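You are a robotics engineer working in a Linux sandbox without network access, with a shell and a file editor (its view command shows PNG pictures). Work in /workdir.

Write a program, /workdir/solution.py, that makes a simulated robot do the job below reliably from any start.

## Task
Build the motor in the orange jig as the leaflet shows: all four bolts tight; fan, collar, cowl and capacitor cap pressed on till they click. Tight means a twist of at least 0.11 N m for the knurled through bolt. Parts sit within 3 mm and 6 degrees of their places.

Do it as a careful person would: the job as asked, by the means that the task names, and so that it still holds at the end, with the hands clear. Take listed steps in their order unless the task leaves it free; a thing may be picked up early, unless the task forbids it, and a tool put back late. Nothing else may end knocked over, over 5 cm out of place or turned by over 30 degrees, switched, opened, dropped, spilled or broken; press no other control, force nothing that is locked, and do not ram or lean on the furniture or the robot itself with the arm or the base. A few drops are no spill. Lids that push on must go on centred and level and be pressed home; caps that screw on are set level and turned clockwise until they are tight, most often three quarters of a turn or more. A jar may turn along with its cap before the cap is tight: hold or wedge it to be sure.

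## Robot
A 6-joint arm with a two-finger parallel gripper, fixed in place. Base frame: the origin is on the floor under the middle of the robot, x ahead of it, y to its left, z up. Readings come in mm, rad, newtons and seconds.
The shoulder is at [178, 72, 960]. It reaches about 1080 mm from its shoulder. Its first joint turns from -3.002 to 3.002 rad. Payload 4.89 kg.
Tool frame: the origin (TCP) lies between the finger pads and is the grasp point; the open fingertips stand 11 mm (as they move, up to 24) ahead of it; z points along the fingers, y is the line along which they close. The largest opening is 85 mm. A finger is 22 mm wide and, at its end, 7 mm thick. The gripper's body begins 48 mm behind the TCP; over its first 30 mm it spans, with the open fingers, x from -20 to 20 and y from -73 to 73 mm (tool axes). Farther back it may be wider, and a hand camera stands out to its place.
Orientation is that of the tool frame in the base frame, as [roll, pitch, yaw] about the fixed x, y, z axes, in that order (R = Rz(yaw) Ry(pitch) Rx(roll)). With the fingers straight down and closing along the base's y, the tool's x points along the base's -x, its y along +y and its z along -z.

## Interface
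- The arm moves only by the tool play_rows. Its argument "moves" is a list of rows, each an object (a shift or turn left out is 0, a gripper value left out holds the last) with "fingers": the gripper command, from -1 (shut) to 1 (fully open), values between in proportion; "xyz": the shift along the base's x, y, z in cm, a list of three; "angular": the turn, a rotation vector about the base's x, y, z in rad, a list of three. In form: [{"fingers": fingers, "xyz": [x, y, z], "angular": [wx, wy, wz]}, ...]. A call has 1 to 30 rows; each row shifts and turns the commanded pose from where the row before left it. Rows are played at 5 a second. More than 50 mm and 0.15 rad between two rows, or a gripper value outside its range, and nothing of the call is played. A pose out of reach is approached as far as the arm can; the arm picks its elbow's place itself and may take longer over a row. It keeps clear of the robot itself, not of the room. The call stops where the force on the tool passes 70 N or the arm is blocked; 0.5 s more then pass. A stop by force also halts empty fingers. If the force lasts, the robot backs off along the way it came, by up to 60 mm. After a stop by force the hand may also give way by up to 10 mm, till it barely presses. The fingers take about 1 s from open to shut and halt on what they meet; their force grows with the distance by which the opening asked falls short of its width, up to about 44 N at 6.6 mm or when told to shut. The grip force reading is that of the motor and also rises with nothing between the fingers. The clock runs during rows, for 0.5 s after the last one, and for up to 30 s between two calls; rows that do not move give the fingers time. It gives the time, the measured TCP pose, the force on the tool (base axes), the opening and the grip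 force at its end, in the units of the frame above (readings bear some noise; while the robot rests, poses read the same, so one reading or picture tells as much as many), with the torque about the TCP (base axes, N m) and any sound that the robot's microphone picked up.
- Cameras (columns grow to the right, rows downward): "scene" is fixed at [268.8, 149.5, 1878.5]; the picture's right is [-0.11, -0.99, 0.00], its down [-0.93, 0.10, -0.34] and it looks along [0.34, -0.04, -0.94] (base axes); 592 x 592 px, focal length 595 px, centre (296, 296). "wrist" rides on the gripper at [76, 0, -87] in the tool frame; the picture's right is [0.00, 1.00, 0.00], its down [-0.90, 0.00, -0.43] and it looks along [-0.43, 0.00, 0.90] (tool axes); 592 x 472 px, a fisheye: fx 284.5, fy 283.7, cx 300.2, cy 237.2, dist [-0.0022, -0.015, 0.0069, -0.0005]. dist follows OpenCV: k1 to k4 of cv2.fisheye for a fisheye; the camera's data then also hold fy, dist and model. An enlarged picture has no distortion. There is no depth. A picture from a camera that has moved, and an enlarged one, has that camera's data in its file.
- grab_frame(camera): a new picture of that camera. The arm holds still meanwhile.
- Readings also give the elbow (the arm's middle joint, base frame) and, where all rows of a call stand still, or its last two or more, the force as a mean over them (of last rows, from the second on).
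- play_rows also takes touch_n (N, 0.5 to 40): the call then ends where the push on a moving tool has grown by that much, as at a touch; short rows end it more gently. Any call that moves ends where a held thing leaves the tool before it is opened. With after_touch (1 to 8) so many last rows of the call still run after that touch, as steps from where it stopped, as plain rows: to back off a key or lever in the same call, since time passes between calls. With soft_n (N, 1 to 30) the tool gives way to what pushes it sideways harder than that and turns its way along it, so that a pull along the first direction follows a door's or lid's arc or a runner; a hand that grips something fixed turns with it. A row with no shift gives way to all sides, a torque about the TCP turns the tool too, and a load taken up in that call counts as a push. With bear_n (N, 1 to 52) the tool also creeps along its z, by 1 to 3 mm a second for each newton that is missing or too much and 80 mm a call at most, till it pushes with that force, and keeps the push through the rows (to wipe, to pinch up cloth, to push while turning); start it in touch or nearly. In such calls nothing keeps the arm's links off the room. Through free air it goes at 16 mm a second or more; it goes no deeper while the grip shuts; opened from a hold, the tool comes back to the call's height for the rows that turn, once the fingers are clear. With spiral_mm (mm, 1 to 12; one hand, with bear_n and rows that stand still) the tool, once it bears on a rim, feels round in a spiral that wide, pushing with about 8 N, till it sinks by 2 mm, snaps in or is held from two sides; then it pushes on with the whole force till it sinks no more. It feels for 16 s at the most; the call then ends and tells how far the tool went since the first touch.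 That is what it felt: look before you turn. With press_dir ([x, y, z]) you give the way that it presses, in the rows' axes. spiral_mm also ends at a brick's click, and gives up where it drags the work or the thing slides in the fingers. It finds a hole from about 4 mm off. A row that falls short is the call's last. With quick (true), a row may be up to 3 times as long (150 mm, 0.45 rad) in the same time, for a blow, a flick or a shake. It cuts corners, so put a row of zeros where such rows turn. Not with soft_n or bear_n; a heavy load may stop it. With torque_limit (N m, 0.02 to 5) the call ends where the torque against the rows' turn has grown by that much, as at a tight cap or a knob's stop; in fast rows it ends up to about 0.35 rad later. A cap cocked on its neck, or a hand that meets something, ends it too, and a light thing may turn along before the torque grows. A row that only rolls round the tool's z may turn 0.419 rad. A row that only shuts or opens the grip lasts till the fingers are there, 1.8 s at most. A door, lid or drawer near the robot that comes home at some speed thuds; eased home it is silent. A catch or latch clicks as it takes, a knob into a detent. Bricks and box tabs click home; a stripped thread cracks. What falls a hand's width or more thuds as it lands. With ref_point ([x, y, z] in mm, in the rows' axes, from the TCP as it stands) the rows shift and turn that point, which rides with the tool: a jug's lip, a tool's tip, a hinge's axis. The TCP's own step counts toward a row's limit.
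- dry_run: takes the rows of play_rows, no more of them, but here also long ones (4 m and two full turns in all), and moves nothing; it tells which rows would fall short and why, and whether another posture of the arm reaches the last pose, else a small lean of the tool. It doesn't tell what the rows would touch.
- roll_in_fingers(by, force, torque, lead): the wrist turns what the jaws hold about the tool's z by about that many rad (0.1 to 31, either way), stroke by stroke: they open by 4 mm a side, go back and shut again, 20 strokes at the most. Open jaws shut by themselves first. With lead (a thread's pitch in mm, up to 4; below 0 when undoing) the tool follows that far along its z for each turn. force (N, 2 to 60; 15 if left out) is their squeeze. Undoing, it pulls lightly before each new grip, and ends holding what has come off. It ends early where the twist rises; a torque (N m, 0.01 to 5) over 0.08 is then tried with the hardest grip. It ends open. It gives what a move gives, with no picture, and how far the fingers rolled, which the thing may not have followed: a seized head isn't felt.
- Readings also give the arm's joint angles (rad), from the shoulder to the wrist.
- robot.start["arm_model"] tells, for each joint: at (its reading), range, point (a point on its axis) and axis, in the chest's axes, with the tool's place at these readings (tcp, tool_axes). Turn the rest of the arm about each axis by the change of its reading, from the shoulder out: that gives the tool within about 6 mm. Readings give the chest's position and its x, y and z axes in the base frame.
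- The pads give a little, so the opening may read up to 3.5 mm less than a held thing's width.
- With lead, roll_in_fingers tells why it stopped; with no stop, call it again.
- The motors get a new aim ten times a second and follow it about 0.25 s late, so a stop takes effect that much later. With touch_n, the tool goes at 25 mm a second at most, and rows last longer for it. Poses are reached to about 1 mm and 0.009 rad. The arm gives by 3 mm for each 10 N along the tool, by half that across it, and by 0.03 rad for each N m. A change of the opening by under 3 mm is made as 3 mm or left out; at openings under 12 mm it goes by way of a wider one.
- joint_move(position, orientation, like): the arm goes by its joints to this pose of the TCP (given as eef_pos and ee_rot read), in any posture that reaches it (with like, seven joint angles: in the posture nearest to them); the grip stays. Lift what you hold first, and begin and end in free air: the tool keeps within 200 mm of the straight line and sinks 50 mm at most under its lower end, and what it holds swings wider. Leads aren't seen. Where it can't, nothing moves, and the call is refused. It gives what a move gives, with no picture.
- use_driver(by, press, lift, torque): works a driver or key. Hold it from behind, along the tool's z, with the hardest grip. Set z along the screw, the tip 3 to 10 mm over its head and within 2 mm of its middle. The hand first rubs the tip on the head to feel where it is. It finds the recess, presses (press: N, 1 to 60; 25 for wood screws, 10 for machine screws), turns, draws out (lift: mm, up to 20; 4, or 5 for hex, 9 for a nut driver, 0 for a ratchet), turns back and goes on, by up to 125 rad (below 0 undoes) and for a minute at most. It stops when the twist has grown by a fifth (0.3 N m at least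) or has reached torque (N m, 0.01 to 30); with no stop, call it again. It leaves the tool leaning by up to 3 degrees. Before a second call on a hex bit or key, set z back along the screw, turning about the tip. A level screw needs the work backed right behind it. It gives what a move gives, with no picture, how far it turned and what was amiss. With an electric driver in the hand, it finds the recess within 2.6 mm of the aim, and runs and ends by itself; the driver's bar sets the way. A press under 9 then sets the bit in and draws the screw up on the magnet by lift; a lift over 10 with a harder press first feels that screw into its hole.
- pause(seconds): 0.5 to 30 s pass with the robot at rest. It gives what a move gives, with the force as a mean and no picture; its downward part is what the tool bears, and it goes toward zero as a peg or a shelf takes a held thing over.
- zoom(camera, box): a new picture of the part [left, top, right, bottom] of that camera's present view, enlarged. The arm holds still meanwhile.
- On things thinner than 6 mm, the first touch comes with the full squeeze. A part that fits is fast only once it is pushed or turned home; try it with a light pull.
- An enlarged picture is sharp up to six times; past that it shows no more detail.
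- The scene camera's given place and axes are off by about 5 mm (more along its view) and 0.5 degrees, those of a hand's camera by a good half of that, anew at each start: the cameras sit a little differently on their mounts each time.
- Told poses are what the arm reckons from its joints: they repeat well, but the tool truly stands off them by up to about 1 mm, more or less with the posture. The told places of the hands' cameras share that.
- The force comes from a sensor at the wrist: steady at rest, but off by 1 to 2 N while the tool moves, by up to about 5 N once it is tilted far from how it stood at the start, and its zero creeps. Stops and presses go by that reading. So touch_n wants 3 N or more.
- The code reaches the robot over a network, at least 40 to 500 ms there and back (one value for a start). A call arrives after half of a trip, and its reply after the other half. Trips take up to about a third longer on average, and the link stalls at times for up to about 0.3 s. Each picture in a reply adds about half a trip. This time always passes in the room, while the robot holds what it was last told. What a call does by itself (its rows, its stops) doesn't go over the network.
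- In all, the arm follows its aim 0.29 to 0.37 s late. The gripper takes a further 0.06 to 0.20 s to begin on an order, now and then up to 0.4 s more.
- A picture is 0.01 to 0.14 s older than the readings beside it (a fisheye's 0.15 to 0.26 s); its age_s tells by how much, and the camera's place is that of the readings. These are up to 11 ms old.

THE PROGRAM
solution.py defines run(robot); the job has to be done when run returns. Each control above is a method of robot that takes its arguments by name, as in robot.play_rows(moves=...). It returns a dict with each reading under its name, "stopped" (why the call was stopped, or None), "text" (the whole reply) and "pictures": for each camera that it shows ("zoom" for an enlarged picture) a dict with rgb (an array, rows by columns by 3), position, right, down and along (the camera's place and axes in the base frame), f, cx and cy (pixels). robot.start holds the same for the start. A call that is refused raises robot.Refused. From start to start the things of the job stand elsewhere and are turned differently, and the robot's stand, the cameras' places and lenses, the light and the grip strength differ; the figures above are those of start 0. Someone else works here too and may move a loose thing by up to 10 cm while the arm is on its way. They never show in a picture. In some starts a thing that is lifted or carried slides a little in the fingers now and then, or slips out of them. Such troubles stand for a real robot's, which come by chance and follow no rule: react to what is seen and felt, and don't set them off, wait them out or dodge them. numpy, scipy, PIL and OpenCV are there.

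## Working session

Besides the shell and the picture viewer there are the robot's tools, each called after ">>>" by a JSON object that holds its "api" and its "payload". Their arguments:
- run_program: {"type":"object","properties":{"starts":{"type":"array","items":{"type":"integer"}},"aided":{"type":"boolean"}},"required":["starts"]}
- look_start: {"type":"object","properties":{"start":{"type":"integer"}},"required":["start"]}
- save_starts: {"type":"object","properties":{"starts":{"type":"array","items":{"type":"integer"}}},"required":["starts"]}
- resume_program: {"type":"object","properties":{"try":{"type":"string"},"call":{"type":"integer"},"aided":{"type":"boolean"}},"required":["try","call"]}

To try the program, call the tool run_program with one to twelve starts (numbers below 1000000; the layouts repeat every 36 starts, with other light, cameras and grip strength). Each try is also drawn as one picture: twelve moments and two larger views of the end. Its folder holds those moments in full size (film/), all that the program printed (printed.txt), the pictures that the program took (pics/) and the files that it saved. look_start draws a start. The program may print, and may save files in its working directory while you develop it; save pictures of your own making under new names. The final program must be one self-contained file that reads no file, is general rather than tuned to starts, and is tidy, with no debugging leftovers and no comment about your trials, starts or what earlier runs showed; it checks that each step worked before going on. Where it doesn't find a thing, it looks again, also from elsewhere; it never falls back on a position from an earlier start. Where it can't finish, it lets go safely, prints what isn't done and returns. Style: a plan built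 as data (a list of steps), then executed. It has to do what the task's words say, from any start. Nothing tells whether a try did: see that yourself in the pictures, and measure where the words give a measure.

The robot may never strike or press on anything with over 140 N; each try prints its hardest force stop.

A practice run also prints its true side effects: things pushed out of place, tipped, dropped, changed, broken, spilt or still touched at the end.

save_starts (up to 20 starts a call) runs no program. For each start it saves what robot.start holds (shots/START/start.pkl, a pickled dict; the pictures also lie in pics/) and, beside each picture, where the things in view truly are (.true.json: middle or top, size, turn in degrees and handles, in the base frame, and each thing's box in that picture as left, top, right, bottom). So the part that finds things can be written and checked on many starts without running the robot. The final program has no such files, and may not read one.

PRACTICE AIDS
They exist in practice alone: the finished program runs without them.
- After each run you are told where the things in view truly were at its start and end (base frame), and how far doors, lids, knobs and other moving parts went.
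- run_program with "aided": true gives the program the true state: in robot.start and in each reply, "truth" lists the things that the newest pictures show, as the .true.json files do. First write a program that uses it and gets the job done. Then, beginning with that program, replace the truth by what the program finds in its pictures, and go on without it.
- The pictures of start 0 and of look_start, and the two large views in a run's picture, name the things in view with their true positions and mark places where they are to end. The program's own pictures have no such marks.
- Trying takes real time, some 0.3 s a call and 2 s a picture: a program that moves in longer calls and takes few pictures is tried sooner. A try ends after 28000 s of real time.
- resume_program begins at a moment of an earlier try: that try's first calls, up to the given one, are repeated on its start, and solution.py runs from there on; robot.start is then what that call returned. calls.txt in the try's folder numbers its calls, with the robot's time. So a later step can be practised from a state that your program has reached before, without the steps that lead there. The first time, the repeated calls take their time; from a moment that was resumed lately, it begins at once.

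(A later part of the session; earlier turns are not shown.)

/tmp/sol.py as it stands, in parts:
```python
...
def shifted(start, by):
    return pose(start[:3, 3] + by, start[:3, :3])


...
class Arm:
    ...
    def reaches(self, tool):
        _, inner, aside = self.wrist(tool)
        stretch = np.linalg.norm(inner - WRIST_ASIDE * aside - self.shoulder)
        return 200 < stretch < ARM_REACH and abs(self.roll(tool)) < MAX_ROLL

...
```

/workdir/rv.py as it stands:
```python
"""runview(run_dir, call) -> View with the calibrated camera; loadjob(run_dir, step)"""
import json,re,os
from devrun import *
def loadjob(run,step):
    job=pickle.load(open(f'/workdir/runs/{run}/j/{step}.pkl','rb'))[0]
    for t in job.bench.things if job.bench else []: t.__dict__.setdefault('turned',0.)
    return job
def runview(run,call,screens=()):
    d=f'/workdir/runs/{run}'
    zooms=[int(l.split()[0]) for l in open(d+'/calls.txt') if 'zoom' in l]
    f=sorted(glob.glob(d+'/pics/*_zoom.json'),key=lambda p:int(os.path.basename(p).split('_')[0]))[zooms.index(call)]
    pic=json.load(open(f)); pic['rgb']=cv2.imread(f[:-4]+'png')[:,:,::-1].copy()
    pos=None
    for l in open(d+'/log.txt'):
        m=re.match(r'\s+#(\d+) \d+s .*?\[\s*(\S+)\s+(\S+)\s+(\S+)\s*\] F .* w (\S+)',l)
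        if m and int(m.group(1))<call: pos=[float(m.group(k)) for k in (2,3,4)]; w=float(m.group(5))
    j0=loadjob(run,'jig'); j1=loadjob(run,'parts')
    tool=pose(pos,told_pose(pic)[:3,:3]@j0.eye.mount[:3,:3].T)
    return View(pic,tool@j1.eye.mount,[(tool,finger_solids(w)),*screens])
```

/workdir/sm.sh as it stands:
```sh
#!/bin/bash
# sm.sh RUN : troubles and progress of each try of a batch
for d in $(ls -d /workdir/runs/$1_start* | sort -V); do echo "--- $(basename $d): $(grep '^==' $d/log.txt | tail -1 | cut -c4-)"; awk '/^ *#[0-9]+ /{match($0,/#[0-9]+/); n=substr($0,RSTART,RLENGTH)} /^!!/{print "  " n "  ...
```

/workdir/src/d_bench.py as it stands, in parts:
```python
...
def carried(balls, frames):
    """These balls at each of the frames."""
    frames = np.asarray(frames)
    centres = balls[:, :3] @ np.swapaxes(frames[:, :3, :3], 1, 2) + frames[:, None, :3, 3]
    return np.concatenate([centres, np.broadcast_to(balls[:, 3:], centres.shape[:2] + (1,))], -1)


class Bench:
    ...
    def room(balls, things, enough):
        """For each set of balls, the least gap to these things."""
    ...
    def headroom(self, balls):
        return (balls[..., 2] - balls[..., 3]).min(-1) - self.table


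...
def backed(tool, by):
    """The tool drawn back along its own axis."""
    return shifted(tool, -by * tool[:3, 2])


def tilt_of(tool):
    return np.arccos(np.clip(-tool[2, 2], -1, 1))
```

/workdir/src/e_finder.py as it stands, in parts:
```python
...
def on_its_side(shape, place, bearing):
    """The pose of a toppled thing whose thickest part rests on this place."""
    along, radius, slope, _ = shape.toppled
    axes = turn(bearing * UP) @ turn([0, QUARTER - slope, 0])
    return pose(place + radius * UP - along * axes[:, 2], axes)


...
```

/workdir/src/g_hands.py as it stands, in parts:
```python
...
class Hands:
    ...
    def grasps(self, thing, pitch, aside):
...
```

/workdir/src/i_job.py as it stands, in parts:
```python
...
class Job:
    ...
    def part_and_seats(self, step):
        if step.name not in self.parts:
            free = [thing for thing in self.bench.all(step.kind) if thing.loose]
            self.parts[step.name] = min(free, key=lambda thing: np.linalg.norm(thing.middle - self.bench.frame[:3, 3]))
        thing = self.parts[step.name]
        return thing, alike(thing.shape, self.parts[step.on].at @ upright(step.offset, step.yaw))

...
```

```bash
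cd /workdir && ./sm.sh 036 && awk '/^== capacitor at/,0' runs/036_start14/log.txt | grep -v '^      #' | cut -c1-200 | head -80
```

```text
--- 036_start2: rotor at call 145, clock 275.2, real 339, cpu 61
3   #155 rotor: a part slipped out of the fingers
7   #308 rotor: not to be seen: rotor
1   #995 Not done: rotor, sleeve
--- 036_start4: sleeve at call 187, clock 282.5, real 347, cpu 53
3   #196 sleeve: a part slipped out of the fingers
7   #242 sleeve: there is no room to take the sleeve
1   #398 Not done: sleeve, rear bearing, washer, rear shield, capacitor, capacitor cap, hands clear
--- 036_start5: hands clear at call 597, clock 1389.3, real 1952, cpu 531
1   #78 front shield: a part slipped out of the fingers
1   #177 sleeve: a part slipped out of the fingers
1   #239 rear shield: a part slipped out of the fingers
2   #271 bolt 1: a part slipped out of the fingers
1   #334 bolt 1: the bolt is not where it was
1   #385 bolt 1: the bolt is not on its seat
1   #397 bolt 2: a part slipped out of the fingers
2   #433 bolt 3: a part slipped out of the fingers
1   #508 bolt 4: a part slipped out of the fingers
1   #529 bolt 4: the bolt is not where it was
1   #552 bolt 4: the fingers missed the bolt
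1   #598 The motor is built.
--- 036_start6: hands clear at call 331, clock 534.4, real 658, cpu 78
2   #177 rotor: a part slipped out of the fingers
1   #288 capacitor: a part slipped out of the fingers
1   #332 The motor is built.
--- 036_start8: hands clear at call 603, clock 1445.0, real 1923, cpu 464
2   #224 bolt 1: a part slipped out of the fingers
2   #271 bolt 1: the bolt is not where it was
1   #325 bolt 1: the bolt is not on its seat
2   #335 bolt 2: a part slipped out of the fingers
1   #402 bolt 3: a part slipped out of the fingers
1   #433 bolt 3: the bolt is not where it was
2   #475 bolt 4: a part slipped out of the fingers
2   #523 bolt 4: the bolt is not where it was
1   #588 bolt 4: the bolt does not sit right
1   #604 The motor is built.
--- 036_start14: capacitor at call 356, clock 585.8, real 679, cpu 81
3   #160 sleeve: a part slipped out of the fingers
1   #240 washer: a part slipped out of the fingers
1   #263 washer: the fingers missed the washer
1   #286 washer: a part slipped out of the fingers
1   #308 washer: the fingers missed the washer
1   #318 washer: there is no room to take the washer
3   #366 capacitor: a part slipped out of the fingers
7   #492 capacitor: the capacitor does not go in
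1   #1037 Not done: capacitor, capacitor cap, hands clear
== capacitor at call 356, clock 585.8, real 679, cpu 81
   grasp capacitor 0 0 25
   #358 locate capacitor: moved [-0.22  0.34 -0.03] [0.1 0.  0. ] share 0.86 at [659.7 488.1  -0. ] ERR [-0.3  0.1  0.6] tilt 0
   #360 locate capacitor: moved [-0.05 -0.29 -0.13] [0.  0.1 0. ] share 0.79 at [659.7 487.8  -0.2] ERR [-0.3 -0.2  0.5] tilt 0
   #364 hold capacitor: moved [ 0.36 -0.   -0.01] [-0.3 -0.1 -0. ] share 0.83 at [660.4 488.5  14.1] ERR [ 0.4 -0.5 -0.2] tilt 0
   ** dropped on purpose at [573.6  583.95 133.72]
!! capacitor: a part slipped out of the fingers
   #371 locate capacitor: moved [-2.37 -3.8   0.17] [ 0.  0. -0.] share 0.24 at [571.8 580.6  51.2] ERR [-57.2  42.6  65.8] tilt 90
   #374 scan capacitor: moved [-0.16 -0.34 -0.  ] [-0.  -0.   0.4] share 0.76 at [605.7 553.   12.5] ERR [-0.5 -0.4 -0.3] tilt 90
   #375 scan capacitor: moved [-0.18 -0.39 -0.  ] [-0.  -0.   0.5] share 0.77 at [605.7 553.   12.5] ERR [-0.5 -0.4 -0.3] tilt 90
   #376 scan capacitor: moved [0.6  0.15 0.06] [-0.  0.  0.] share 0.20 at [568.  577.9  42.1] ERR [-61.   39.9  56.7] tilt 90
   #382 size capacitor: moved [ 0.61 -0.25 -0.02] [ 0.   0.  -0.1] share 0.69 at [606.3 552.7  12.5] ERR [ 0.1 -0.7 -0.4] tilt 90
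   #382 size capacitor: moved [ 0.61 -0.25 -0.02] [ 0.   0.  -0.1] share 0.69 at [606.3 552.7  12.5] ERR [ 0.1 -0.7 -0.4] tilt 90
   #382 size capacitor: moved [ 0.61 -0.25 -0.02] [ 0.   0.  -0.1] share 0.69 at [606.3 552.7  12.5] ERR [ 0.1 -0.7 -0.4] tilt 90
   grasp capacitor 1.2 0.0 25
   #384 locate capacitor: moved [-0.02  0.27  0.  ] [0. 0. 0.] share 0.80 at [606.3 553.   12.5] ERR [ 0.1 -0.4 -0.4] tilt 90
   #386 locate capacitor: moved [ 0.2  -0.18 -0.  ] [0. 0. 0.] share 0.86 at [606.5 552.8  12.5] ERR [ 0.3 -0.6 -0.4] tilt 90
   #390 hold capacitor: moved [ 0.14 -0.29 -0.21] [0.1 0.  0.1] share 0.90 at [606.2 552.6  26.5] ERR [ 1.   0.2 -0.4] tilt 90
   ** dropped on purpose at [601.22 534.2   71.37]
!! capacitor: a part slipped out of the fingers
   #398 scan capacitor: moved [-0.08 -0.34 -0.  ] [ 0. -0.  0.] share 0.75 at [605.9 545.6  12.5] ERR [-0.5 -0.2 -0.3] tilt 90
   #399 scan capacitor: moved [-0.03 -0.43 -0.  ] [ 0.  -0.   0.1] share 0.73 at [605.8 545.6  12.5] ERR [-0.5 -0.2 -0.3] tilt 90
   #400 scan capacitor: moved [ 2.98  2.57 -0.  ] [-0. -0.  0.] share 0.26 at [630.6 567.6  -0. ] ERR [ 3.6  3.6 14.7] tilt 90
   #406 size capacitor: moved [ 0.48  0.34 -0.01] [-0.  0. -0.] share 0.79 at [606.3 546.   12.5] ERR [-0.   0.1 -0.3] tilt 90
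   #406 size capacitor: moved [ 0.48  0.34 -0.01] [-0.  0. -0.] share 0.79 at [606.3 546.   12.5] ERR [-0.   0.1 -0.3] tilt 90
   #406 size capacitor: moved [ 0.48  0.34 -0.01] [-0.  0. -0.] share 0.79 at [606.3 546.   12.5] ERR [-0.   0.1 -0.3] tilt 90
   grasp capacitor 1.2 0.0 25
   #408 locate capacitor: moved [-0.03 -0.09  0.01] [-0.  0. -0.] share 0.88 at [606.3 545.9  12.5] ERR [-0.   0.  -0.3] tilt 90
   #410 locate capacitor: moved [-0.04  0.11  0.01] [-0.   0.   0.1] share 0.88 at [606.3 546.   12.5] ERR [-0.1  0.2 -0.3] tilt 90
   ** dropped on purpose at [607.61 545.88  31.  ]
!! capacitor: a part slipped out of the fingers
   #420 scan capacitor: moved [-0.22 -0.34 -0.27] [ 0.6 -0.4 -0.1] share 0.84 at [603.9 548.1  12.2] ERR [-0.4 -0.9  0.7] tilt 90
   #426 size capacitor: moved [0.36 0.14 0.25] [-0.6  0.4  0.1] share 0.49 at [604.3 548.2  12.5] ERR [-0.  -0.7  0.7] tilt 90
   #426 size capacitor: moved [0.36 0.14 0.25] [-0.6  0.4  0.1] share 0.49 at [604.3 548.2  12.5] ERR [-0.  -0.7  0.7] tilt 90
   #426 size capacitor: moved [0.36 0.14 0.25] [-0.6  0.4  0.1] share 0.49 at [604.3 548.2  12.5] ERR [-0.  -0.7  0.7] tilt 90
   grasp capacitor 1.2 0.0 25
   #428 locate capacitor: moved [-0.27  0.04 -0.  ] [ 0. -0. -0.] share 0.86 at [604.  548.2  12.5] ERR [-0.3 -0.7  0.6] tilt 90
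   #430 locate capacitor: moved [ 0.28  0.01 -0.01] [-0.  0.  0.] share 0.82 at [604.3 548.2  12.5] ERR [-0.  -0.6  0.6] tilt 90
   #434 hold capacitor: moved [-0.    0.08 -0.24] [-0.  -0.  -0.2] share 0.80 at [604.4 547.8  26.3] ERR [ 0.1 -0.   0.4] tilt 90
   #436 hold-loose capacitor: moved [-0.47  1.24  0.55] [ 0.3  0.2 -0. ] share 0.65 at [573.4 586.9  91.4] 
   #436 hold-loose capacitor: moved [-0.1   0.35  0.13] [ 0.2 -0.1  0. ] share 0.83 at [573.8 586.   90.9] 
   #436 hold-loose capacitor: moved [-0.16  0.37  0.29] [-0.4 -0.1  0. ] share 0.70 at [573.7 586.1  91.1] 
   #436 hold-loose capacitor: moved [-0.11  0.41  0.14] [ 0.2 -0.   0. ] share 0.82 at [573.8 586.1  90.9] 
   #436 hold capacitor: moved [-0.04  0.08  0.04] [ 0.  -0.1  0. ] share 0.75 at [573.9 585.8  90.8] ERR [ 0.9 -0.4  0.5] tilt 0
   lowered 14.36 [-0.22 -0.41] [ 5.6 -2.1 -1.8]
   #439 hold capacitor: moved [-0.05  0.07  0.02] [-0.1  0.1 -0. ] share 0.94 at [573.9 584.1  65.4] ERR [-0.  -0.9  0. ] tilt 0
   lowered 14.28 [0.35 0.4 ] [ 5.2 -0.9 -2.3]
   lowered 14.66 [0.08 0.34] [ 7.5 -3.2 -1.7]
   lowered 14.38 [ 0.86 -0.47] [ 5.4 -1.5 -1.7]
   #451 hold capacitor: moved [-0.05  0.02  0.05] [-0. -0.  0.] share 0.93 at [575.  584.   65.4] ERR [ 0.1 -0.1  0.1] tilt 0
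   lowered 14.61 [-0.2 -0.2] [ 6.  -0.8 -1.5]
   lowered 22.47 [-0.86  0.33] [ 7.2 -2.1 -2. ]
   lowered 19.05 [-0.31 -1.09] [ 4.8 -1.2 -3.1]
   #462 hold capacitor: moved [ 0.2   0.08 -0.02] [ 0.  -0.2  0.1] share 0.89 at [574.1 583.4  70. ] ERR [0.9 0.1 0.7] tilt 1
   lowered 24.93 [1.14 2.64] [ 4.4 -1.3 -2.3]
   lowered 23.45 [-0.48  0.97] [ 5.1 -1.4 -3.6]
   lowered 24.49 [2.37 1.64] [ 4.9 -1.8 -3.8]
   #477 hold capacitor: moved [-0.1  -0.05  0.03] [-0.1  0.1 -0. ] share 0.91 at [576.5 586.   75.5] ERR [0.5 0.  0.2] tilt 0
   lowered 25.16 [-2.04 -0.55] [ 5.8 -1.3 -2.4]
   lowered 14.48 [ 1.26 -0.65] [ 5.8 -1.3 -1.4]
   lowered 22.26 [ 0.44 -1.31] [ 5.2 -1.2 -3.5]
   #488 hold capacitor: moved [ 0.02 -0.02 -0.  ] [-0. -0.  0.] share 0.95 at [574.7 583.1  73.3] ERR [ 0.6  0.  -0.1] tilt 0
   lowered 24.88 [-1.88  1.96] [ 5.1 -1.7 -1.8]
!! capacitor: the capacitor does not go in
   #496 hold capacitor: moved [ 0.01  0.07 -0.11] [-0.  -0.1 -0.1] share 0.81 at [604.9 548.5  56.1] ERR [ 0.6 -0.4  0.3] tilt 90
   lowered -0.45 [-0.04 -0.46] [-0.5  0.6  0.6]
   #504 scan capacitor: moved [-0.14 -0.13 -0.5 ] [-0.2 -1.1 -0.4] share 0.82 at [603.6 548.   12. ] ERR [0.2 0.1 0.5] tilt 90
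   #510 size capacitor: moved [ 0.27 -0.15  0.47] [ 0.2  1.1 -0. ] share 0.61 at [603.8 547.8  12.5] ERR [ 0.5 -0.   0.6] tilt 90
   #510 size capacitor: moved [ 0.27 -0.15  0.47] [ 0.2  1.1 -0. ] share 0.61 at [603.8 547.8  12.5] ERR [ 0.5 -0.   0.6] tilt 90
   #510 size capacitor: moved [ 0.27 -0.15  0.47] [ 0.2  1.1 -0. ] share 0.61 at [603.8 547.8  12.5] ERR [ 0.5 -0.   0.6] tilt 90
   grasp capacitor 1.2 0.0 25
   #512 locate capacitor: moved [0.03 0.23 0.  ] [-0.  0. -0.] share 0.86 at [603.9 548.   12.5] ERR [0.5 0.2 0.6] tilt 90
   #514 locate capacitor: moved [ 0.02 -0.27 -0.01] [-0.  0.  0.] share 0.86 at [603.9 547.8  12.5] ERR [ 0.6 -0.1  0.6] tilt 90
   #518 hold capacitor: moved [ 0.04 -0.04 -0.16] [0.  0.  0.1] share 0.84 at [603.8 548.   26.2] ERR [0.5 0.1 0.4] tilt 90
   #520 hold-loose capacitor: moved [-0.09  0.42  0.13] [ 0. -0.  0.] share 0.77 at [574.  585.5  89.6] 
   #520 hold-loose capacitor: moved [-0.35  1.84  0.72] [ 0.5 -0.1  0.1] share 0.66 at [573.8 586.9  90.2] 
   #520 hold-loose capacitor: moved [ 0.17 -0.62 -0.2 ] [-0.7 -0.2  0. ] share 0.72 at [574.3 584.5  89.3] 
   #520 hold-loose capacitor: moved [-0.83  3.47  1.38] [1.2 0.1 0. ] share 0.65 at [573.3 588.5  90.9] 
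   #520 hold capacitor: moved [-0.01  0.11  0.01] [-0.  -0.1  0. ] share 0.73 at [574.1 585.2  89.5] ERR [-0.  -0.8  0.2] tilt 0
   lowered 14.03 [ 0.21 -0.74] [ 5.4 -0.5 -1.3]
```

```bash
cd /workdir && awk '/^== capacitor at/,0' runs/036_start14/log.txt | sed -n '/#430 locate/,/#462/p' | cut -c1-200 | head -50; ls runs/036_start14/ | grep -i "o_43\|o_45" ; cat > t24.py <<'E'
from rv import *
job=loadjob('036_start14','capacitor'); h=job.hands; b=job.bench; arm=job.arm
step=[s for s in i_job.PLAN if s.name=='capacitor'][0]
cap,seats=job.part_and_seats(step)
print([t.kind for t in b.things])
E
python3 t24.py
```

```text
   #430 locate capacitor: moved [ 0.28  0.01 -0.01] [-0.  0.  0.] share 0.82 at [604.3 548.2  12.5] ERR [-0.  -0.6  0.6] tilt 90
      #431 772s play_ {'touch_n': 7} [626.7 567.5 771.7] F [-1.3, 0.4, 0.3] w 34.3  
      #432 774s play_  [626.7 567.5 771.9] F [-1.2, 0.8, 0.5] w 24.0  
      #433 775s play_  [626.6 567.3 785.9] F [-1.2, 0.5, -0.4] w 24.0  
   #434 hold capacitor: moved [-0.    0.08 -0.24] [-0.  -0.  -0.2] share 0.80 at [604.4 547.8  26.3] ERR [ 0.1 -0.   0.4] tilt 90
      #435 780s play_  [578.9 566.6 860.3] F [5.9, -1.5, -3.6] w 24.0  
   #436 hold-loose capacitor: moved [-0.47  1.24  0.55] [ 0.3  0.2 -0. ] share 0.65 at [573.4 586.9  91.4] 
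   #436 hold-loose capacitor: moved [-0.1   0.35  0.13] [ 0.2 -0.1  0. ] share 0.83 at [573.8 586.   90.9] 
   #436 hold-loose capacitor: moved [-0.16  0.37  0.29] [-0.4 -0.1  0. ] share 0.70 at [573.7 586.1  91.1] 
   #436 hold-loose capacitor: moved [-0.11  0.41  0.14] [ 0.2 -0.   0. ] share 0.82 at [573.8 586.1  90.9] 
   #436 hold capacitor: moved [-0.04  0.08  0.04] [ 0.  -0.1  0. ] share 0.75 at [573.9 585.8  90.8] ERR [ 0.9 -0.4  0.5] tilt 0
      #437 782s play_  [578.9 565.1 851.1] F [5.4, -1.7, -2.3] w 24.0  
      #438 784s play_ {'touch_n': 6} [579.  565.1 835. ] F [5.6, -2.1, -1.8] w 24.0 {'stopped in row 9': "the force on the tool changed by as much as was asked; the commanded pose now lies on the row'
   lowered 14.36 [-0.22 -0.41] [ 5.6 -2.1 -1.8]
   #439 hold capacitor: moved [-0.05  0.07  0.02] [-0.1  0.1 -0. ] share 0.94 at [573.9 584.1  65.4] ERR [-0.  -0.9  0. ] tilt 0
      #440 785s play_  [579.2 565.1 851.1] F [5.0, -1.3, -4.0] w 24.0  
      #441 786s play_  [579.8 566.  852.3] F [4.7, -1.4, -3.5] w 24.0  
      #442 789s play_ {'touch_n': 6} [579.8 565.9 834.9] F [5.2, -0.9, -2.3] w 24.0 {'stopped in row 9': "the force on the tool changed by as much as was asked; the commanded pose now lies on the row'
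   lowered 14.28 [0.35 0.4 ] [ 5.2 -0.9 -2.3]
      #443 790s play_  [579.6 565.9 851.2] F [5.2, -1.7, -3.6] w 24.0  
      #444 791s play_  [578.4 567.2 852. ] F [5.3, -2.0, -3.8] w 24.0  
      #445 792s play_  [578.1 565.7 851.9] F [5.2, -1.6, -2.7] w 24.0  
      #446 794s play_  [578.7 566.4 852.2] F [4.9, -1.9, -3.5] w 24.0  
      #447 796s play_ {'touch_n': 6} [579.1 565.6 835.2] F [7.5, -3.2, -1.7] w 24.0 {'stopped in row 9': "the force on the tool changed by as much as was asked; the commanded pose now lies on the row'
   lowered 14.66 [0.08 0.34] [ 7.5 -3.2 -1.7]
      #448 797s play_  [578.  566.3 851. ] F [4.7, -1.8, -3.6] w 24.0  
      #449 798s play_  [580.7 564.1 852.2] F [5.2, -1.8, -3.4] w 24.0  
      #450 800s play_ {'touch_n': 6} [580.4 564.9 834.9] F [5.4, -1.5, -1.7] w 24.0 {'stopped in row 9': "the force on the tool changed by as much as was asked; the commanded pose now lies on the row'
   lowered 14.38 [ 0.86 -0.47] [ 5.4 -1.5 -1.7]
   #451 hold capacitor: moved [-0.05  0.02  0.05] [-0. -0.  0.] share 0.93 at [575.  584.   65.4] ERR [ 0.1 -0.1  0.1] tilt 0
      #452 802s play_  [580.4 564.5 851.3] F [6.1, -2.0, -3.8] w 24.0  
      #453 803s play_  [578.  565.8 851.2] F [4.8, -1.7, -4.1] w 24.0  
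      #454 805s play_ {'touch_n': 6} [578.9 565.2 835.2] F [6.0, -0.8, -1.5] w 24.0 {'stopped in row 8': "the force on the tool changed by as much as was asked; the commanded pose now lies on the row'
   lowered 14.61 [-0.2 -0.2] [ 6.  -0.8 -1.5]
      #455 806s play_  [577.7 566.  851.2] F [4.7, -0.8, -3.6] w 24.0  
      #456 807s play_  [578.5 565.2 851.4] F [5.2, -1.0, -3.0] w 24.0  
      #457 808s play_  [577.4 566.4 852. ] F [5.4, -2.4, -2.6] w 24.0  
      #458 810s play_ {'touch_n': 6} [578.3 565.5 842.9] F [7.2, -2.1, -2.0] w 24.0 {'stopped in row 6': "the force on the tool changed by as much as was asked; the commanded pose now lies on the row'
   lowered 22.47 [-0.86  0.33] [ 7.2 -2.1 -2. ]
      #459 811s play_  [577.1 566.7 850.9] F [4.9, -1.1, -5.1] w 24.0  
      #460 812s play_  [578.8 563.7 851. ] F [4.6, -1.6, -4.3] w 24.0  
      #461 814s play_ {'touch_n': 6} [579.  564.  839.4] F [4.8, -1.2, -3.1] w 24.0 {'stopped in row 7': "the force on the tool changed by as much as was asked; the commanded pose now lies on the row'
   lowered 19.05 [-0.31 -1.09] [ 4.8 -1.2 -3.1]
   #462 hold capacitor: moved [ 0.2   0.08 -0.02] [ 0.  -0.2  0.1] share 0.89 at [574.1 583.4  70. ] ERR [0.9 0.1 0.7] tilt 1
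o_430_locate_capacitor_51.jpg
o_434_hold_capacitor_51.jpg
o_436_hold_capacitor_51.jpg
o_439_hold_capacitor_86.jpg
o_451_hold_capacitor_86.jpg
['jig', 'rack', 'bolt', 'bolt', 'bolt', 'bolt', 'capacitor', 'rotor', 'rest', 'cap', 'collar', 'stator', 'cowl', 'leaflet', 'rear shield', 'front shield', 'bearing', 'bearing', 'fan', 'sleeve', 'washer']
```

```bash
cd /workdir && awk '/^== sleeve at/,0' runs/036_start4/log.txt | grep -v '^      #' | cut -c1-190 | awk '!s[$0]++' | head -70; ls runs/036_start4/ | grep sleeve | head -40
```

```text
== sleeve at call 187, clock 282.5, real 347, cpu 53
   grasp sleeve 0 0 16
   #189 locate sleeve: moved [-0.09  0.37  0.03] [ 0. -0.  0.] share 0.94 at [834.1 381.8   0. ] ERR [-0.9  0.8  0.2] tilt 0
   #194 hold-loose sleeve: moved [-0.29  0.15 -0.11] [-0.2  0.2  0. ] share 0.76 at [833.9 381.5  13.9] 
   #194 hold-loose sleeve: moved [-0.6  -0.07 -0.98] [-1.9  4.7  0.4] share 0.44 at [833.6 381.3  13. ] 
   #194 hold-loose sleeve: moved [-0.12  0.2  -0.25] [-0.1 -0.   0. ] share 0.76 at [834.1 381.6  13.8] 
   #194 hold-loose sleeve: moved [ 1.89  0.47 -5.49] [-3.5 10.7  0.7] share 0.28 at [836.1 381.8   8.5] 
   #194 hold sleeve: moved [-0.22  0.19 -0.13] [-0.  0.  0.] share 0.74 at [834.  381.6  13.9] ERR [-0.   0.5 -0.9] tilt 0
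   ** dropped on purpose at [624.74 562.52  29.08]
!! sleeve: a part slipped out of the fingers
   #202 scan sleeve: moved [-0.   -0.32 -0.01] [ 0. -0.  0.] share 0.90 at [686.9 560.9  -0. ] ERR [-0.1  0.9  0.2] tilt 0
   #204 locate sleeve: moved [-0.12 -0.49 -0.05] [-0.  0.  0.] share 0.89 at [686.8 560.4  -0.1] ERR [-0.2  0.4  0.1] tilt 0
   #206 locate sleeve: moved [-0.11 -0.34 -0.29] [0.  0.1 0. ] share 0.89 at [686.7 560.1  -0.3] ERR [-0.3  0.1 -0.2] tilt 0
   #210 hold sleeve: moved [-0.25  0.09  0.02] [ 0.1 -0.1  0. ] share 0.97 at [686.7 560.5  13. ] ERR [-0.3  0.4 -0.8] tilt 0
   ** dropped on purpose at [513.46 536.73 181.67]
   #217 locate sleeve: moved [4.39 0.49 6.52] [ 0.4 -0.5  0. ] share 0.37 at [498.9 524.2 101.5] ERR [-71.2 -39.9 101.7] tilt 180
   #220 scan sleeve: moved [-0.36 -0.74  0.02] [-0. -0. -0.] share 0.90 at [569.8 564.6   0. ] ERR [-0.2  0.6  0.2] tilt 180
   #222 locate sleeve: moved [ 0.15 -0.18  0.03] [ 0.   0.1 -0. ] share 0.87 at [569.9 564.4   0.1] ERR [-0.1  0.4  0.2] tilt 180
   #224 locate sleeve: moved [ 0.2   0.02 -0.13] [ 0. -0. -0.] share 0.90 at [570.1 564.4  -0.1] ERR [0.1 0.4 0.1] tilt 180
   #228 hold sleeve: moved [ 0.   -0.22 -0.16] [0.1 0.1 0. ] share 0.84 at [570.  564.4  13. ] ERR [-0.  -0.6 -0.9] tilt 180
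   ** dropped on purpose at [550.25 552.88 127.66]
   #236 scan sleeve: moved [-0.43  0.56 -0.  ] [ 0.  -0.   0.6] share 0.85 at [629.9 627.8   8. ] ERR [-0.2  0.3 -0.3] tilt 90
   #242 size sleeve: moved [14.01 13.25 -0.  ] [ -0.   -0.  179.7] share 0.51 at [643.9 641.    8. ] ERR [ 0.   0.5 -0.3] tilt 90
!! sleeve: there is no room to take the sleeve
   #246 scan sleeve: moved [ 1.99 -2.5   0.14] [ 2.2  1.7 -9. ] share 0.81 at [644.  640.7   8.1] ERR [ 0.2  0.2 -0.3] tilt 90
   #252 size sleeve: moved [-0.28  0.01 -0.16] [-2.3 -1.5  0.1] share 0.68 at [643.7 640.8   8. ] ERR [-0.1  0.2 -0.3] tilt 90
   #256 scan sleeve: moved [-0.37  0.28 -0.  ] [ 0.  -0.   4.2] share 0.83 at [630.  627.4   8. ] ERR [-0.1 -0.  -0.3] tilt 90
   #262 size sleeve: moved [0.24 0.56 0.01] [ 0.  -0.   0.1] share 0.52 at [630.2 628.    8. ] ERR [ 0.1  0.5 -0.3] tilt 90
   aside sleeve 1.5 16
   #264 locate sleeve: moved [-0.17 -0.43  0.  ] [ 0.  -0.   0.4] share 0.83 at [630.  627.6   8. ] ERR [-0.1  0.2 -0.3] tilt 90
   #266 locate sleeve: moved [-0.32 -0.08 -0.01] [ 0. -0.  0.] share 0.86 at [629.7 627.5   8. ] ERR [-0.4  0.1 -0.3] tilt 90
   #270 hold sleeve: moved [ 0.12  0.38 -0.27] [-0.   0.   0.3] share 0.92 at [630.2 627.5  21.2] ERR [-1.   0.2 -1.1] tilt 90
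   #272 hold sleeve: moved [ 0.05  0.04 -0.01] [-0.  -0.  -0.1] share 1.00 at [271.9 525.2  22.7] ERR [-0.7 -0.2 -0.7] tilt 90
   lowered -0.19 [-0.25 -0.65] [-1.1 -1.4  4.2]
   #280 locate sleeve: moved [-1.18 -6.42 -0.01] [-0.  -0.  -0.1] share 0.90 at [271.5 518.6   8. ] ERR [-1.1  0.3 -0.3] tilt 90
   #284 scan sleeve: moved [18.71 -3.09 -1.59] [  -1.4    0.1 -176.5] share 0.81 at [290.4 516.5   6.4] ERR [-1.   0.8 -1.8] tilt 90
   #290 size sleeve: moved [ 0.09 -0.65  1.53] [-0.  -0.9  0. ] share 0.63 at [290.5 515.9   7.9] ERR [-0.9  0.2 -0.4] tilt 90
   aside sleeve 0.95 16
   #292 locate sleeve: moved [ 0.52 -0.32  0.  ] [-0.  -0.  -0.1] share 0.69 at [291.  515.6   7.9] ERR [-0.4 -0.1 -0.4] tilt 90
   #294 locate sleeve: moved [-0.05 -0.18  0.  ] [ 0.   0.  -0.3] share 0.65 at [291.  515.4   7.9] ERR [-0.4 -0.2 -0.4] tilt 90
   #298 hold-loose sleeve: moved [-0.21 -0.83 -0.41] [ 0.6  1.5 -0.8] share 0.71 at [291.  514.   21.4] 
   #298 hold-loose sleeve: moved [0.56 0.45 0.26] [-0.3 -3.4 -0.5] share 0.60 at [291.8 515.2  22.1] 
   #298 hold-loose sleeve: moved [-0.23 -0.2  -0.12] [0.3 2.2 0. ] share 0.75 at [291.  514.6  21.7] 
   #298 hold-loose sleeve: moved [-0.64 -0.18 -4.1 ] [ 1.   7.3 -0. ] share 0.67 at [290.6 514.6  17.7] 
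   #298 hold sleeve: moved [ 0.08 -0.34 -0.38] [-0.1  0.   0.2] share 0.69 at [291.3 514.5  21.5] ERR [-0.1 -0.3 -0.9] tilt 90
   #300 hold sleeve: moved [ 0.04 -0.   -0.26] [-0.  -0.  -0.1] share 0.81 at [273.9 525.8  21.7] ERR [-0.7  0.4  0.4] tilt 90
   lowered -0.01 [-0.1   0.32] [-1.5 -0.6  3.1]
   #305 locate sleeve: moved [-0.03  0.21  0.  ] [ 0.   0.  -0.2] share 0.70 at [272.7 525.2   8. ] ERR [-0.9  0.9 -0.3] tilt 90
   #309 scan sleeve: moved [ 0.17  0.07 -0.  ] [ 0.   0.  -0.3] share 0.67 at [291.6 521.9   8. ] ERR [-0.8  0.3 -0.3] tilt 90
   #310 scan sleeve: moved [-3.79  7.35 -2.47] [11.9 11.5  0. ] share 0.43 at [280.3 525.8  -2.5] ERR [-0.8  0.8 -1.7] tilt 90
   #311 scan sleeve: moved [ 22.51 -59.18  34.43] [-25.6 -25.8  -0. ] share 0.71 at [ 10.8 776.5  34.4] ERR [-276.2  257.4   33.8] tilt 90
   #317 size sleeve: moved [ -3.23  -4.8  -12.96] [ 0.1 35.5 -9.5] share 0.23 at [  7.6 771.7  21.5] ERR [-273.5  252.8   21.5] tilt 90
   #320 scan sleeve: moved [18.54 -6.63 -0.69] [  -0.9   -0.4 -176.8] share 0.87 at [291.6 522.4   7.3] ERR [-0.8  0.7 -0.9] tilt 90
   #326 size sleeve: moved [-18.61   2.07   0.66] [  -0.9   -0.4 -179.9] share 0.42 at [273.  524.5   8. ] ERR [-0.6  0.2 -0.4] tilt 90
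   #328 locate sleeve: moved [-0.05  0.59  0.  ] [ 0.   0.  -0.3] share 0.76 at [272.9 525.1   8. ] ERR [-0.7  0.7 -0.4] tilt 90
   #330 locate sleeve: moved [0.01 0.13 0.  ] [-0.  -0.   0.1] share 0.67 at [273.  525.2   8. ] ERR [-0.6  0.8 -0.3] tilt 90
   #334 hold-loose sleeve: moved [-0.44  0.29  0.76] [1.3 2.5 1.6] share 0.70 at [272.7 525.9  22.3] 
   #334 hold-loose sleeve: moved [0.04 0.2  1.1 ] [ 0.4 -1.2  0.9] share 0.68 at [273.2 525.8  22.7] 
   #334 hold-loose sleeve: moved [0.28 0.2  0.03] [-0.  -3.5  0.8] share 0.54 at [273.4 525.8  21.6] 
   #334 hold-loose sleeve: moved [ 0.57 -0.69 -2.91] [-0.2 -7.7  1.6] share 0.59 at [273.7 525.   18.7] 
   #334 hold sleeve: moved [-0.16  0.13  0.01] [ 0.5 -0.1  0.8] share 0.76 at [273.  525.8  21.6] ERR [-0.6  0.6 -0.7] tilt 90
   #336 hold sleeve: moved [-0.    0.03  0.01] [ 0.1 -0.   0.1] share 0.83 at [273.3 524.9  22.6] ERR [-1.3  0.5  0.3] tilt 90
   lowered -0.04 [-0.28  0.05] [-1.2 -0.2 -1.6]
   #344 locate sleeve: moved [-0.21  0.27  0.  ] [-0.  -0.  -0.3] share 0.70 at [272.5 525.3   8. ] ERR [-0.1 -0.1 -0.3] tilt 90
   #348 scan sleeve: moved [ 0.64  1.93 -1.7 ] [0.  0.9 6.2] share 0.75 at [291.5 522.6   6.3] ERR [ 0.1 -0.1 -1.9] tilt 90
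   #349 scan sleeve: moved [-3.54  7.45 -4.29] [23.8 23.3  0.1] share 0.43 at [279.5 528.3  -4.3] ERR [ 1.2  0.6 -4.7] tilt 90
   #350 scan sleeve: moved [ 21.66 -19.9   13.36] [-25.7 -25.9  -0. ] share 0.69 at [  6.2 811.9  13.3] ERR [-279.9  291.9   12.7] tilt 90
   #356 size sleeve: moved [-0.52 -0.53  1.63] [-0.  -0.9 -0.5] share 0.48 at [290.9 522.1   7.9] ERR [-0.5 -0.5 -0.4] tilt 90
   #358 locate sleeve: moved [ 0.43 -0.56 -0.  ] [ 0.   0.  -0.1] share 0.69 at [291.4 521.5   7.9] ERR [-0.  -1.1 -0.4] tilt 90
   #360 locate sleeve: moved [0.45 0.26 0.  ] [0.  0.  0.2] share 0.68 at [291.8 521.8   7.9] ERR [ 0.4 -0.9 -0.4] tilt 90
o_031_scan_sleeve_62.jpg
o_189_locate_sleeve_89.jpg
o_194_hold_sleeve_89.jpg
o_202_scan_sleeve_3.jpg
o_204_locate_sleeve_89.jpg
o_206_locate_sleeve_89.jpg
o_210_hold_sleeve_89.jpg
o_217_locate_sleeve_89.jpg
o_220_scan_sleeve_3.jpg
o_222_locate_sleeve_89.jpg
o_224_locate_sleeve_89.jpg
o_228_hold_sleeve_89.jpg
o_236_scan_sleeve_3.jpg
o_242_size_sleeve_0.jpg
o_242_size_sleeve_50.jpg
o_242_size_sleeve_9.jpg
o_246_scan_sleeve_3.jpg
o_252_size_sleeve_0.jpg
o_252_size_sleeve_50.jpg
o_252_size_sleeve_9.jpg
o_256_scan_sleeve_3.jpg
o_262_size_sleeve_0.jpg
o_262_size_sleeve_50.jpg
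o_262_size_sleeve_9.jpg
o_264_locate_sleeve_89.jpg
o_266_locate_sleeve_89.jpg
o_270_hold_sleeve_89.jpg
o_272_hold_sleeve_89.jpg
o_280_locate_sleeve_89.jpg
o_284_scan_sleeve_3.jpg
o_290_size_sleeve_0.jpg
o_290_size_sleeve_50.jpg
o_290_size_sleeve_9.jpg
o_292_locate_sleeve_89.jpg
o_294_locate_sleeve_89.jpg
o_298_hold_sleeve_89.jpg
o_300_hold_sleeve_89.jpg
o_305_locate_sleeve_89.jpg
o_309_scan_sleeve_3.jpg
o_311_scan_sleeve_9.jpg
```

```bash
cd /workdir && cat > t25.py <<'E'
from rv import *
job=loadjob('036_start4','sleeve'); h=job.hands; b=job.bench; arm=job.arm
step=[s for s in i_job.PLAN if s.name=='sleeve'][0]
thing,seats=job.part_and_seats(step)
thing.at=on_its_side(thing.shape,np.r_[282,523,b.table],-0.15); thing.socket=0
others=b.others(thing)
def info(g,at):
    tool=at@g.hand
    if tilt_of(tool)>1.2: return None
    balls=carried(g.balls,[backed(tool,k) for k in (0,15,40,80,115)])
    gaps=[b.room(balls,[o],6).min() for o in others]
    return '%d:%s%.1f%s/%.1f'%(np.degrees(tilt_of(tool)),'' if arm.reaches(tool) else 'X',min(gaps),others[np.argmin(gaps)].kind[:3] if min(gaps)<6 else '',b.headroom(balls).min())
for style in SIDE_STYLES:
    gs=h.grasps(thing,*style)
    print(style,' '.join(filter(None,[info(g,thing.at) for g in gs])))
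    print('    seat',' '.join(filter(None,[info(gs[0],shifted(s,14*UP)) for s in seats[::3]])))
E
python3 t25.py
```

```text
(0.785, 0) 45:-18.3rot/2.0 46:6.0/-2.8 52:6.0/-6.9 60:6.0/-12.0 60:-11.2sta/-12.0 52:-6.4sta/-6.9 46:-30.4rot/-2.8
    seat 44:-4.6sta/105.4 44:-4.6sta/105.4 44:-4.6sta/105.4 44:-4.6sta/105.4 44:X-4.6sta/105.4 44:-4.6sta/105.4 44:-4.6sta/105.4 44:-4.6sta/105.4
(0.6, 0) 55:-40.8rot/2.0 56:-21.2sta/-2.8 60:-8.9sta/-7.5 66:6.0/-12.6 66:-46.3sta/-12.6 60:-39.2sta/-7.5 56:-64.5rot/-2.8
    seat 34:-1.4sta/108.6 34:-1.4sta/108.6 34:-1.4sta/108.6 34:-1.4sta/108.6 34:X-1.4sta/108.6 34:-1.4sta/108.6 34:-1.4sta/108.6 34:-1.4sta/108.6
(0.95, 0) 35:6.0/2.0 38:6.0/-2.8 45:6.0/-6.9 54:6.0/-11.5 66:6.0/-16.5 66:6.0/-16.5 54:6.0/-11.5 45:6.0/-6.9 38:6.0/-2.8
    seat 54:-5.0sta/101.4 54:-5.0sta/101.4 54:-5.0sta/101.4 54:-5.0sta/101.4 54:X-5.0sta/101.4 54:-5.0sta/101.4 54:-5.0sta/101.4 54:-5.0sta/101.4
(1.2, 0) 21:6.0/2.0 25:6.0/-2.8 36:6.0/-6.9 48:6.0/-11.0 62:6.0/-15.2 62:6.0/-15.2 48:6.0/-11.0 36:6.0/-6.9 25:6.0/-2.8
    seat 68:-4.1sta/67.0 68:-4.1sta/67.0 68:-4.1sta/67.0 68:X-4.1sta/67.0 68:X-39.6lea/67.0 68:X-4.1sta/67.0 68:-4.1sta/67.0 68:-4.1sta/67.0
(1.5, 0) 4:6.0/2.0 15:6.0/-2.8 30:6.0/-6.9 45:6.0/-10.7 60:6.0/-15.0 60:6.0/-15.0 45:6.0/-10.7 30:6.0/-6.9 15:6.0/-2.8
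    seat 
(-1.2, 0) 62:6.0/-15.2 48:6.0/-11.0 36:6.0/-6.9 25:6.0/-2.8 21:6.0/2.0 25:6.0/-2.8 36:6.0/-6.9 48:6.0/-11.0 62:6.0/-15.2
    seat 68:X-39.6lea/105.9 68:X-4.1sta/105.9 68:-4.1sta/105.9 68:-4.1sta/105.9 68:X-4.1sta/105.9 68:-4.1sta/105.9 68:-4.1sta/105.9 68:X-4.1sta/105.9
(-0.95, 0) 66:-12.4sta/-16.5 54:-16.5sta/-11.5 45:-19.4sta/-6.9 38:-16.9sta/-2.8 35:-19.0sta/2.0 38:-1.7sta/-2.8 45:6.0/-6.9 54:6.0/-11.5 66:X6.0/-16.5
    seat 54:X-5.0sta/105.0 54:-5.0sta/105.0 54:-5.0sta/105.0 54:-5.0sta/105.0 54:X-5.0sta/105.0 54:-5.0sta/105.0 54:-5.0sta/105.0 54:-5.0sta/105.0
(-0.7, 0) 62:-47.9sta/-12.5 56:-45.9sta/-7.1 51:-51.9rot/-2.8 49:-47.1sta/2.0 51:-32.0sta/-2.8 56:X-16.7sta/-7.1 62:X-4.4jig/-12.5
    seat 40:-3.2sta/106.8 40:-3.2sta/106.8 40:-3.2sta/106.8 40:-3.2sta/106.8 40:X-3.2sta/106.8 40:-3.2sta/106.8 40:-3.2sta/106.8 40:-3.2sta/106.8
```

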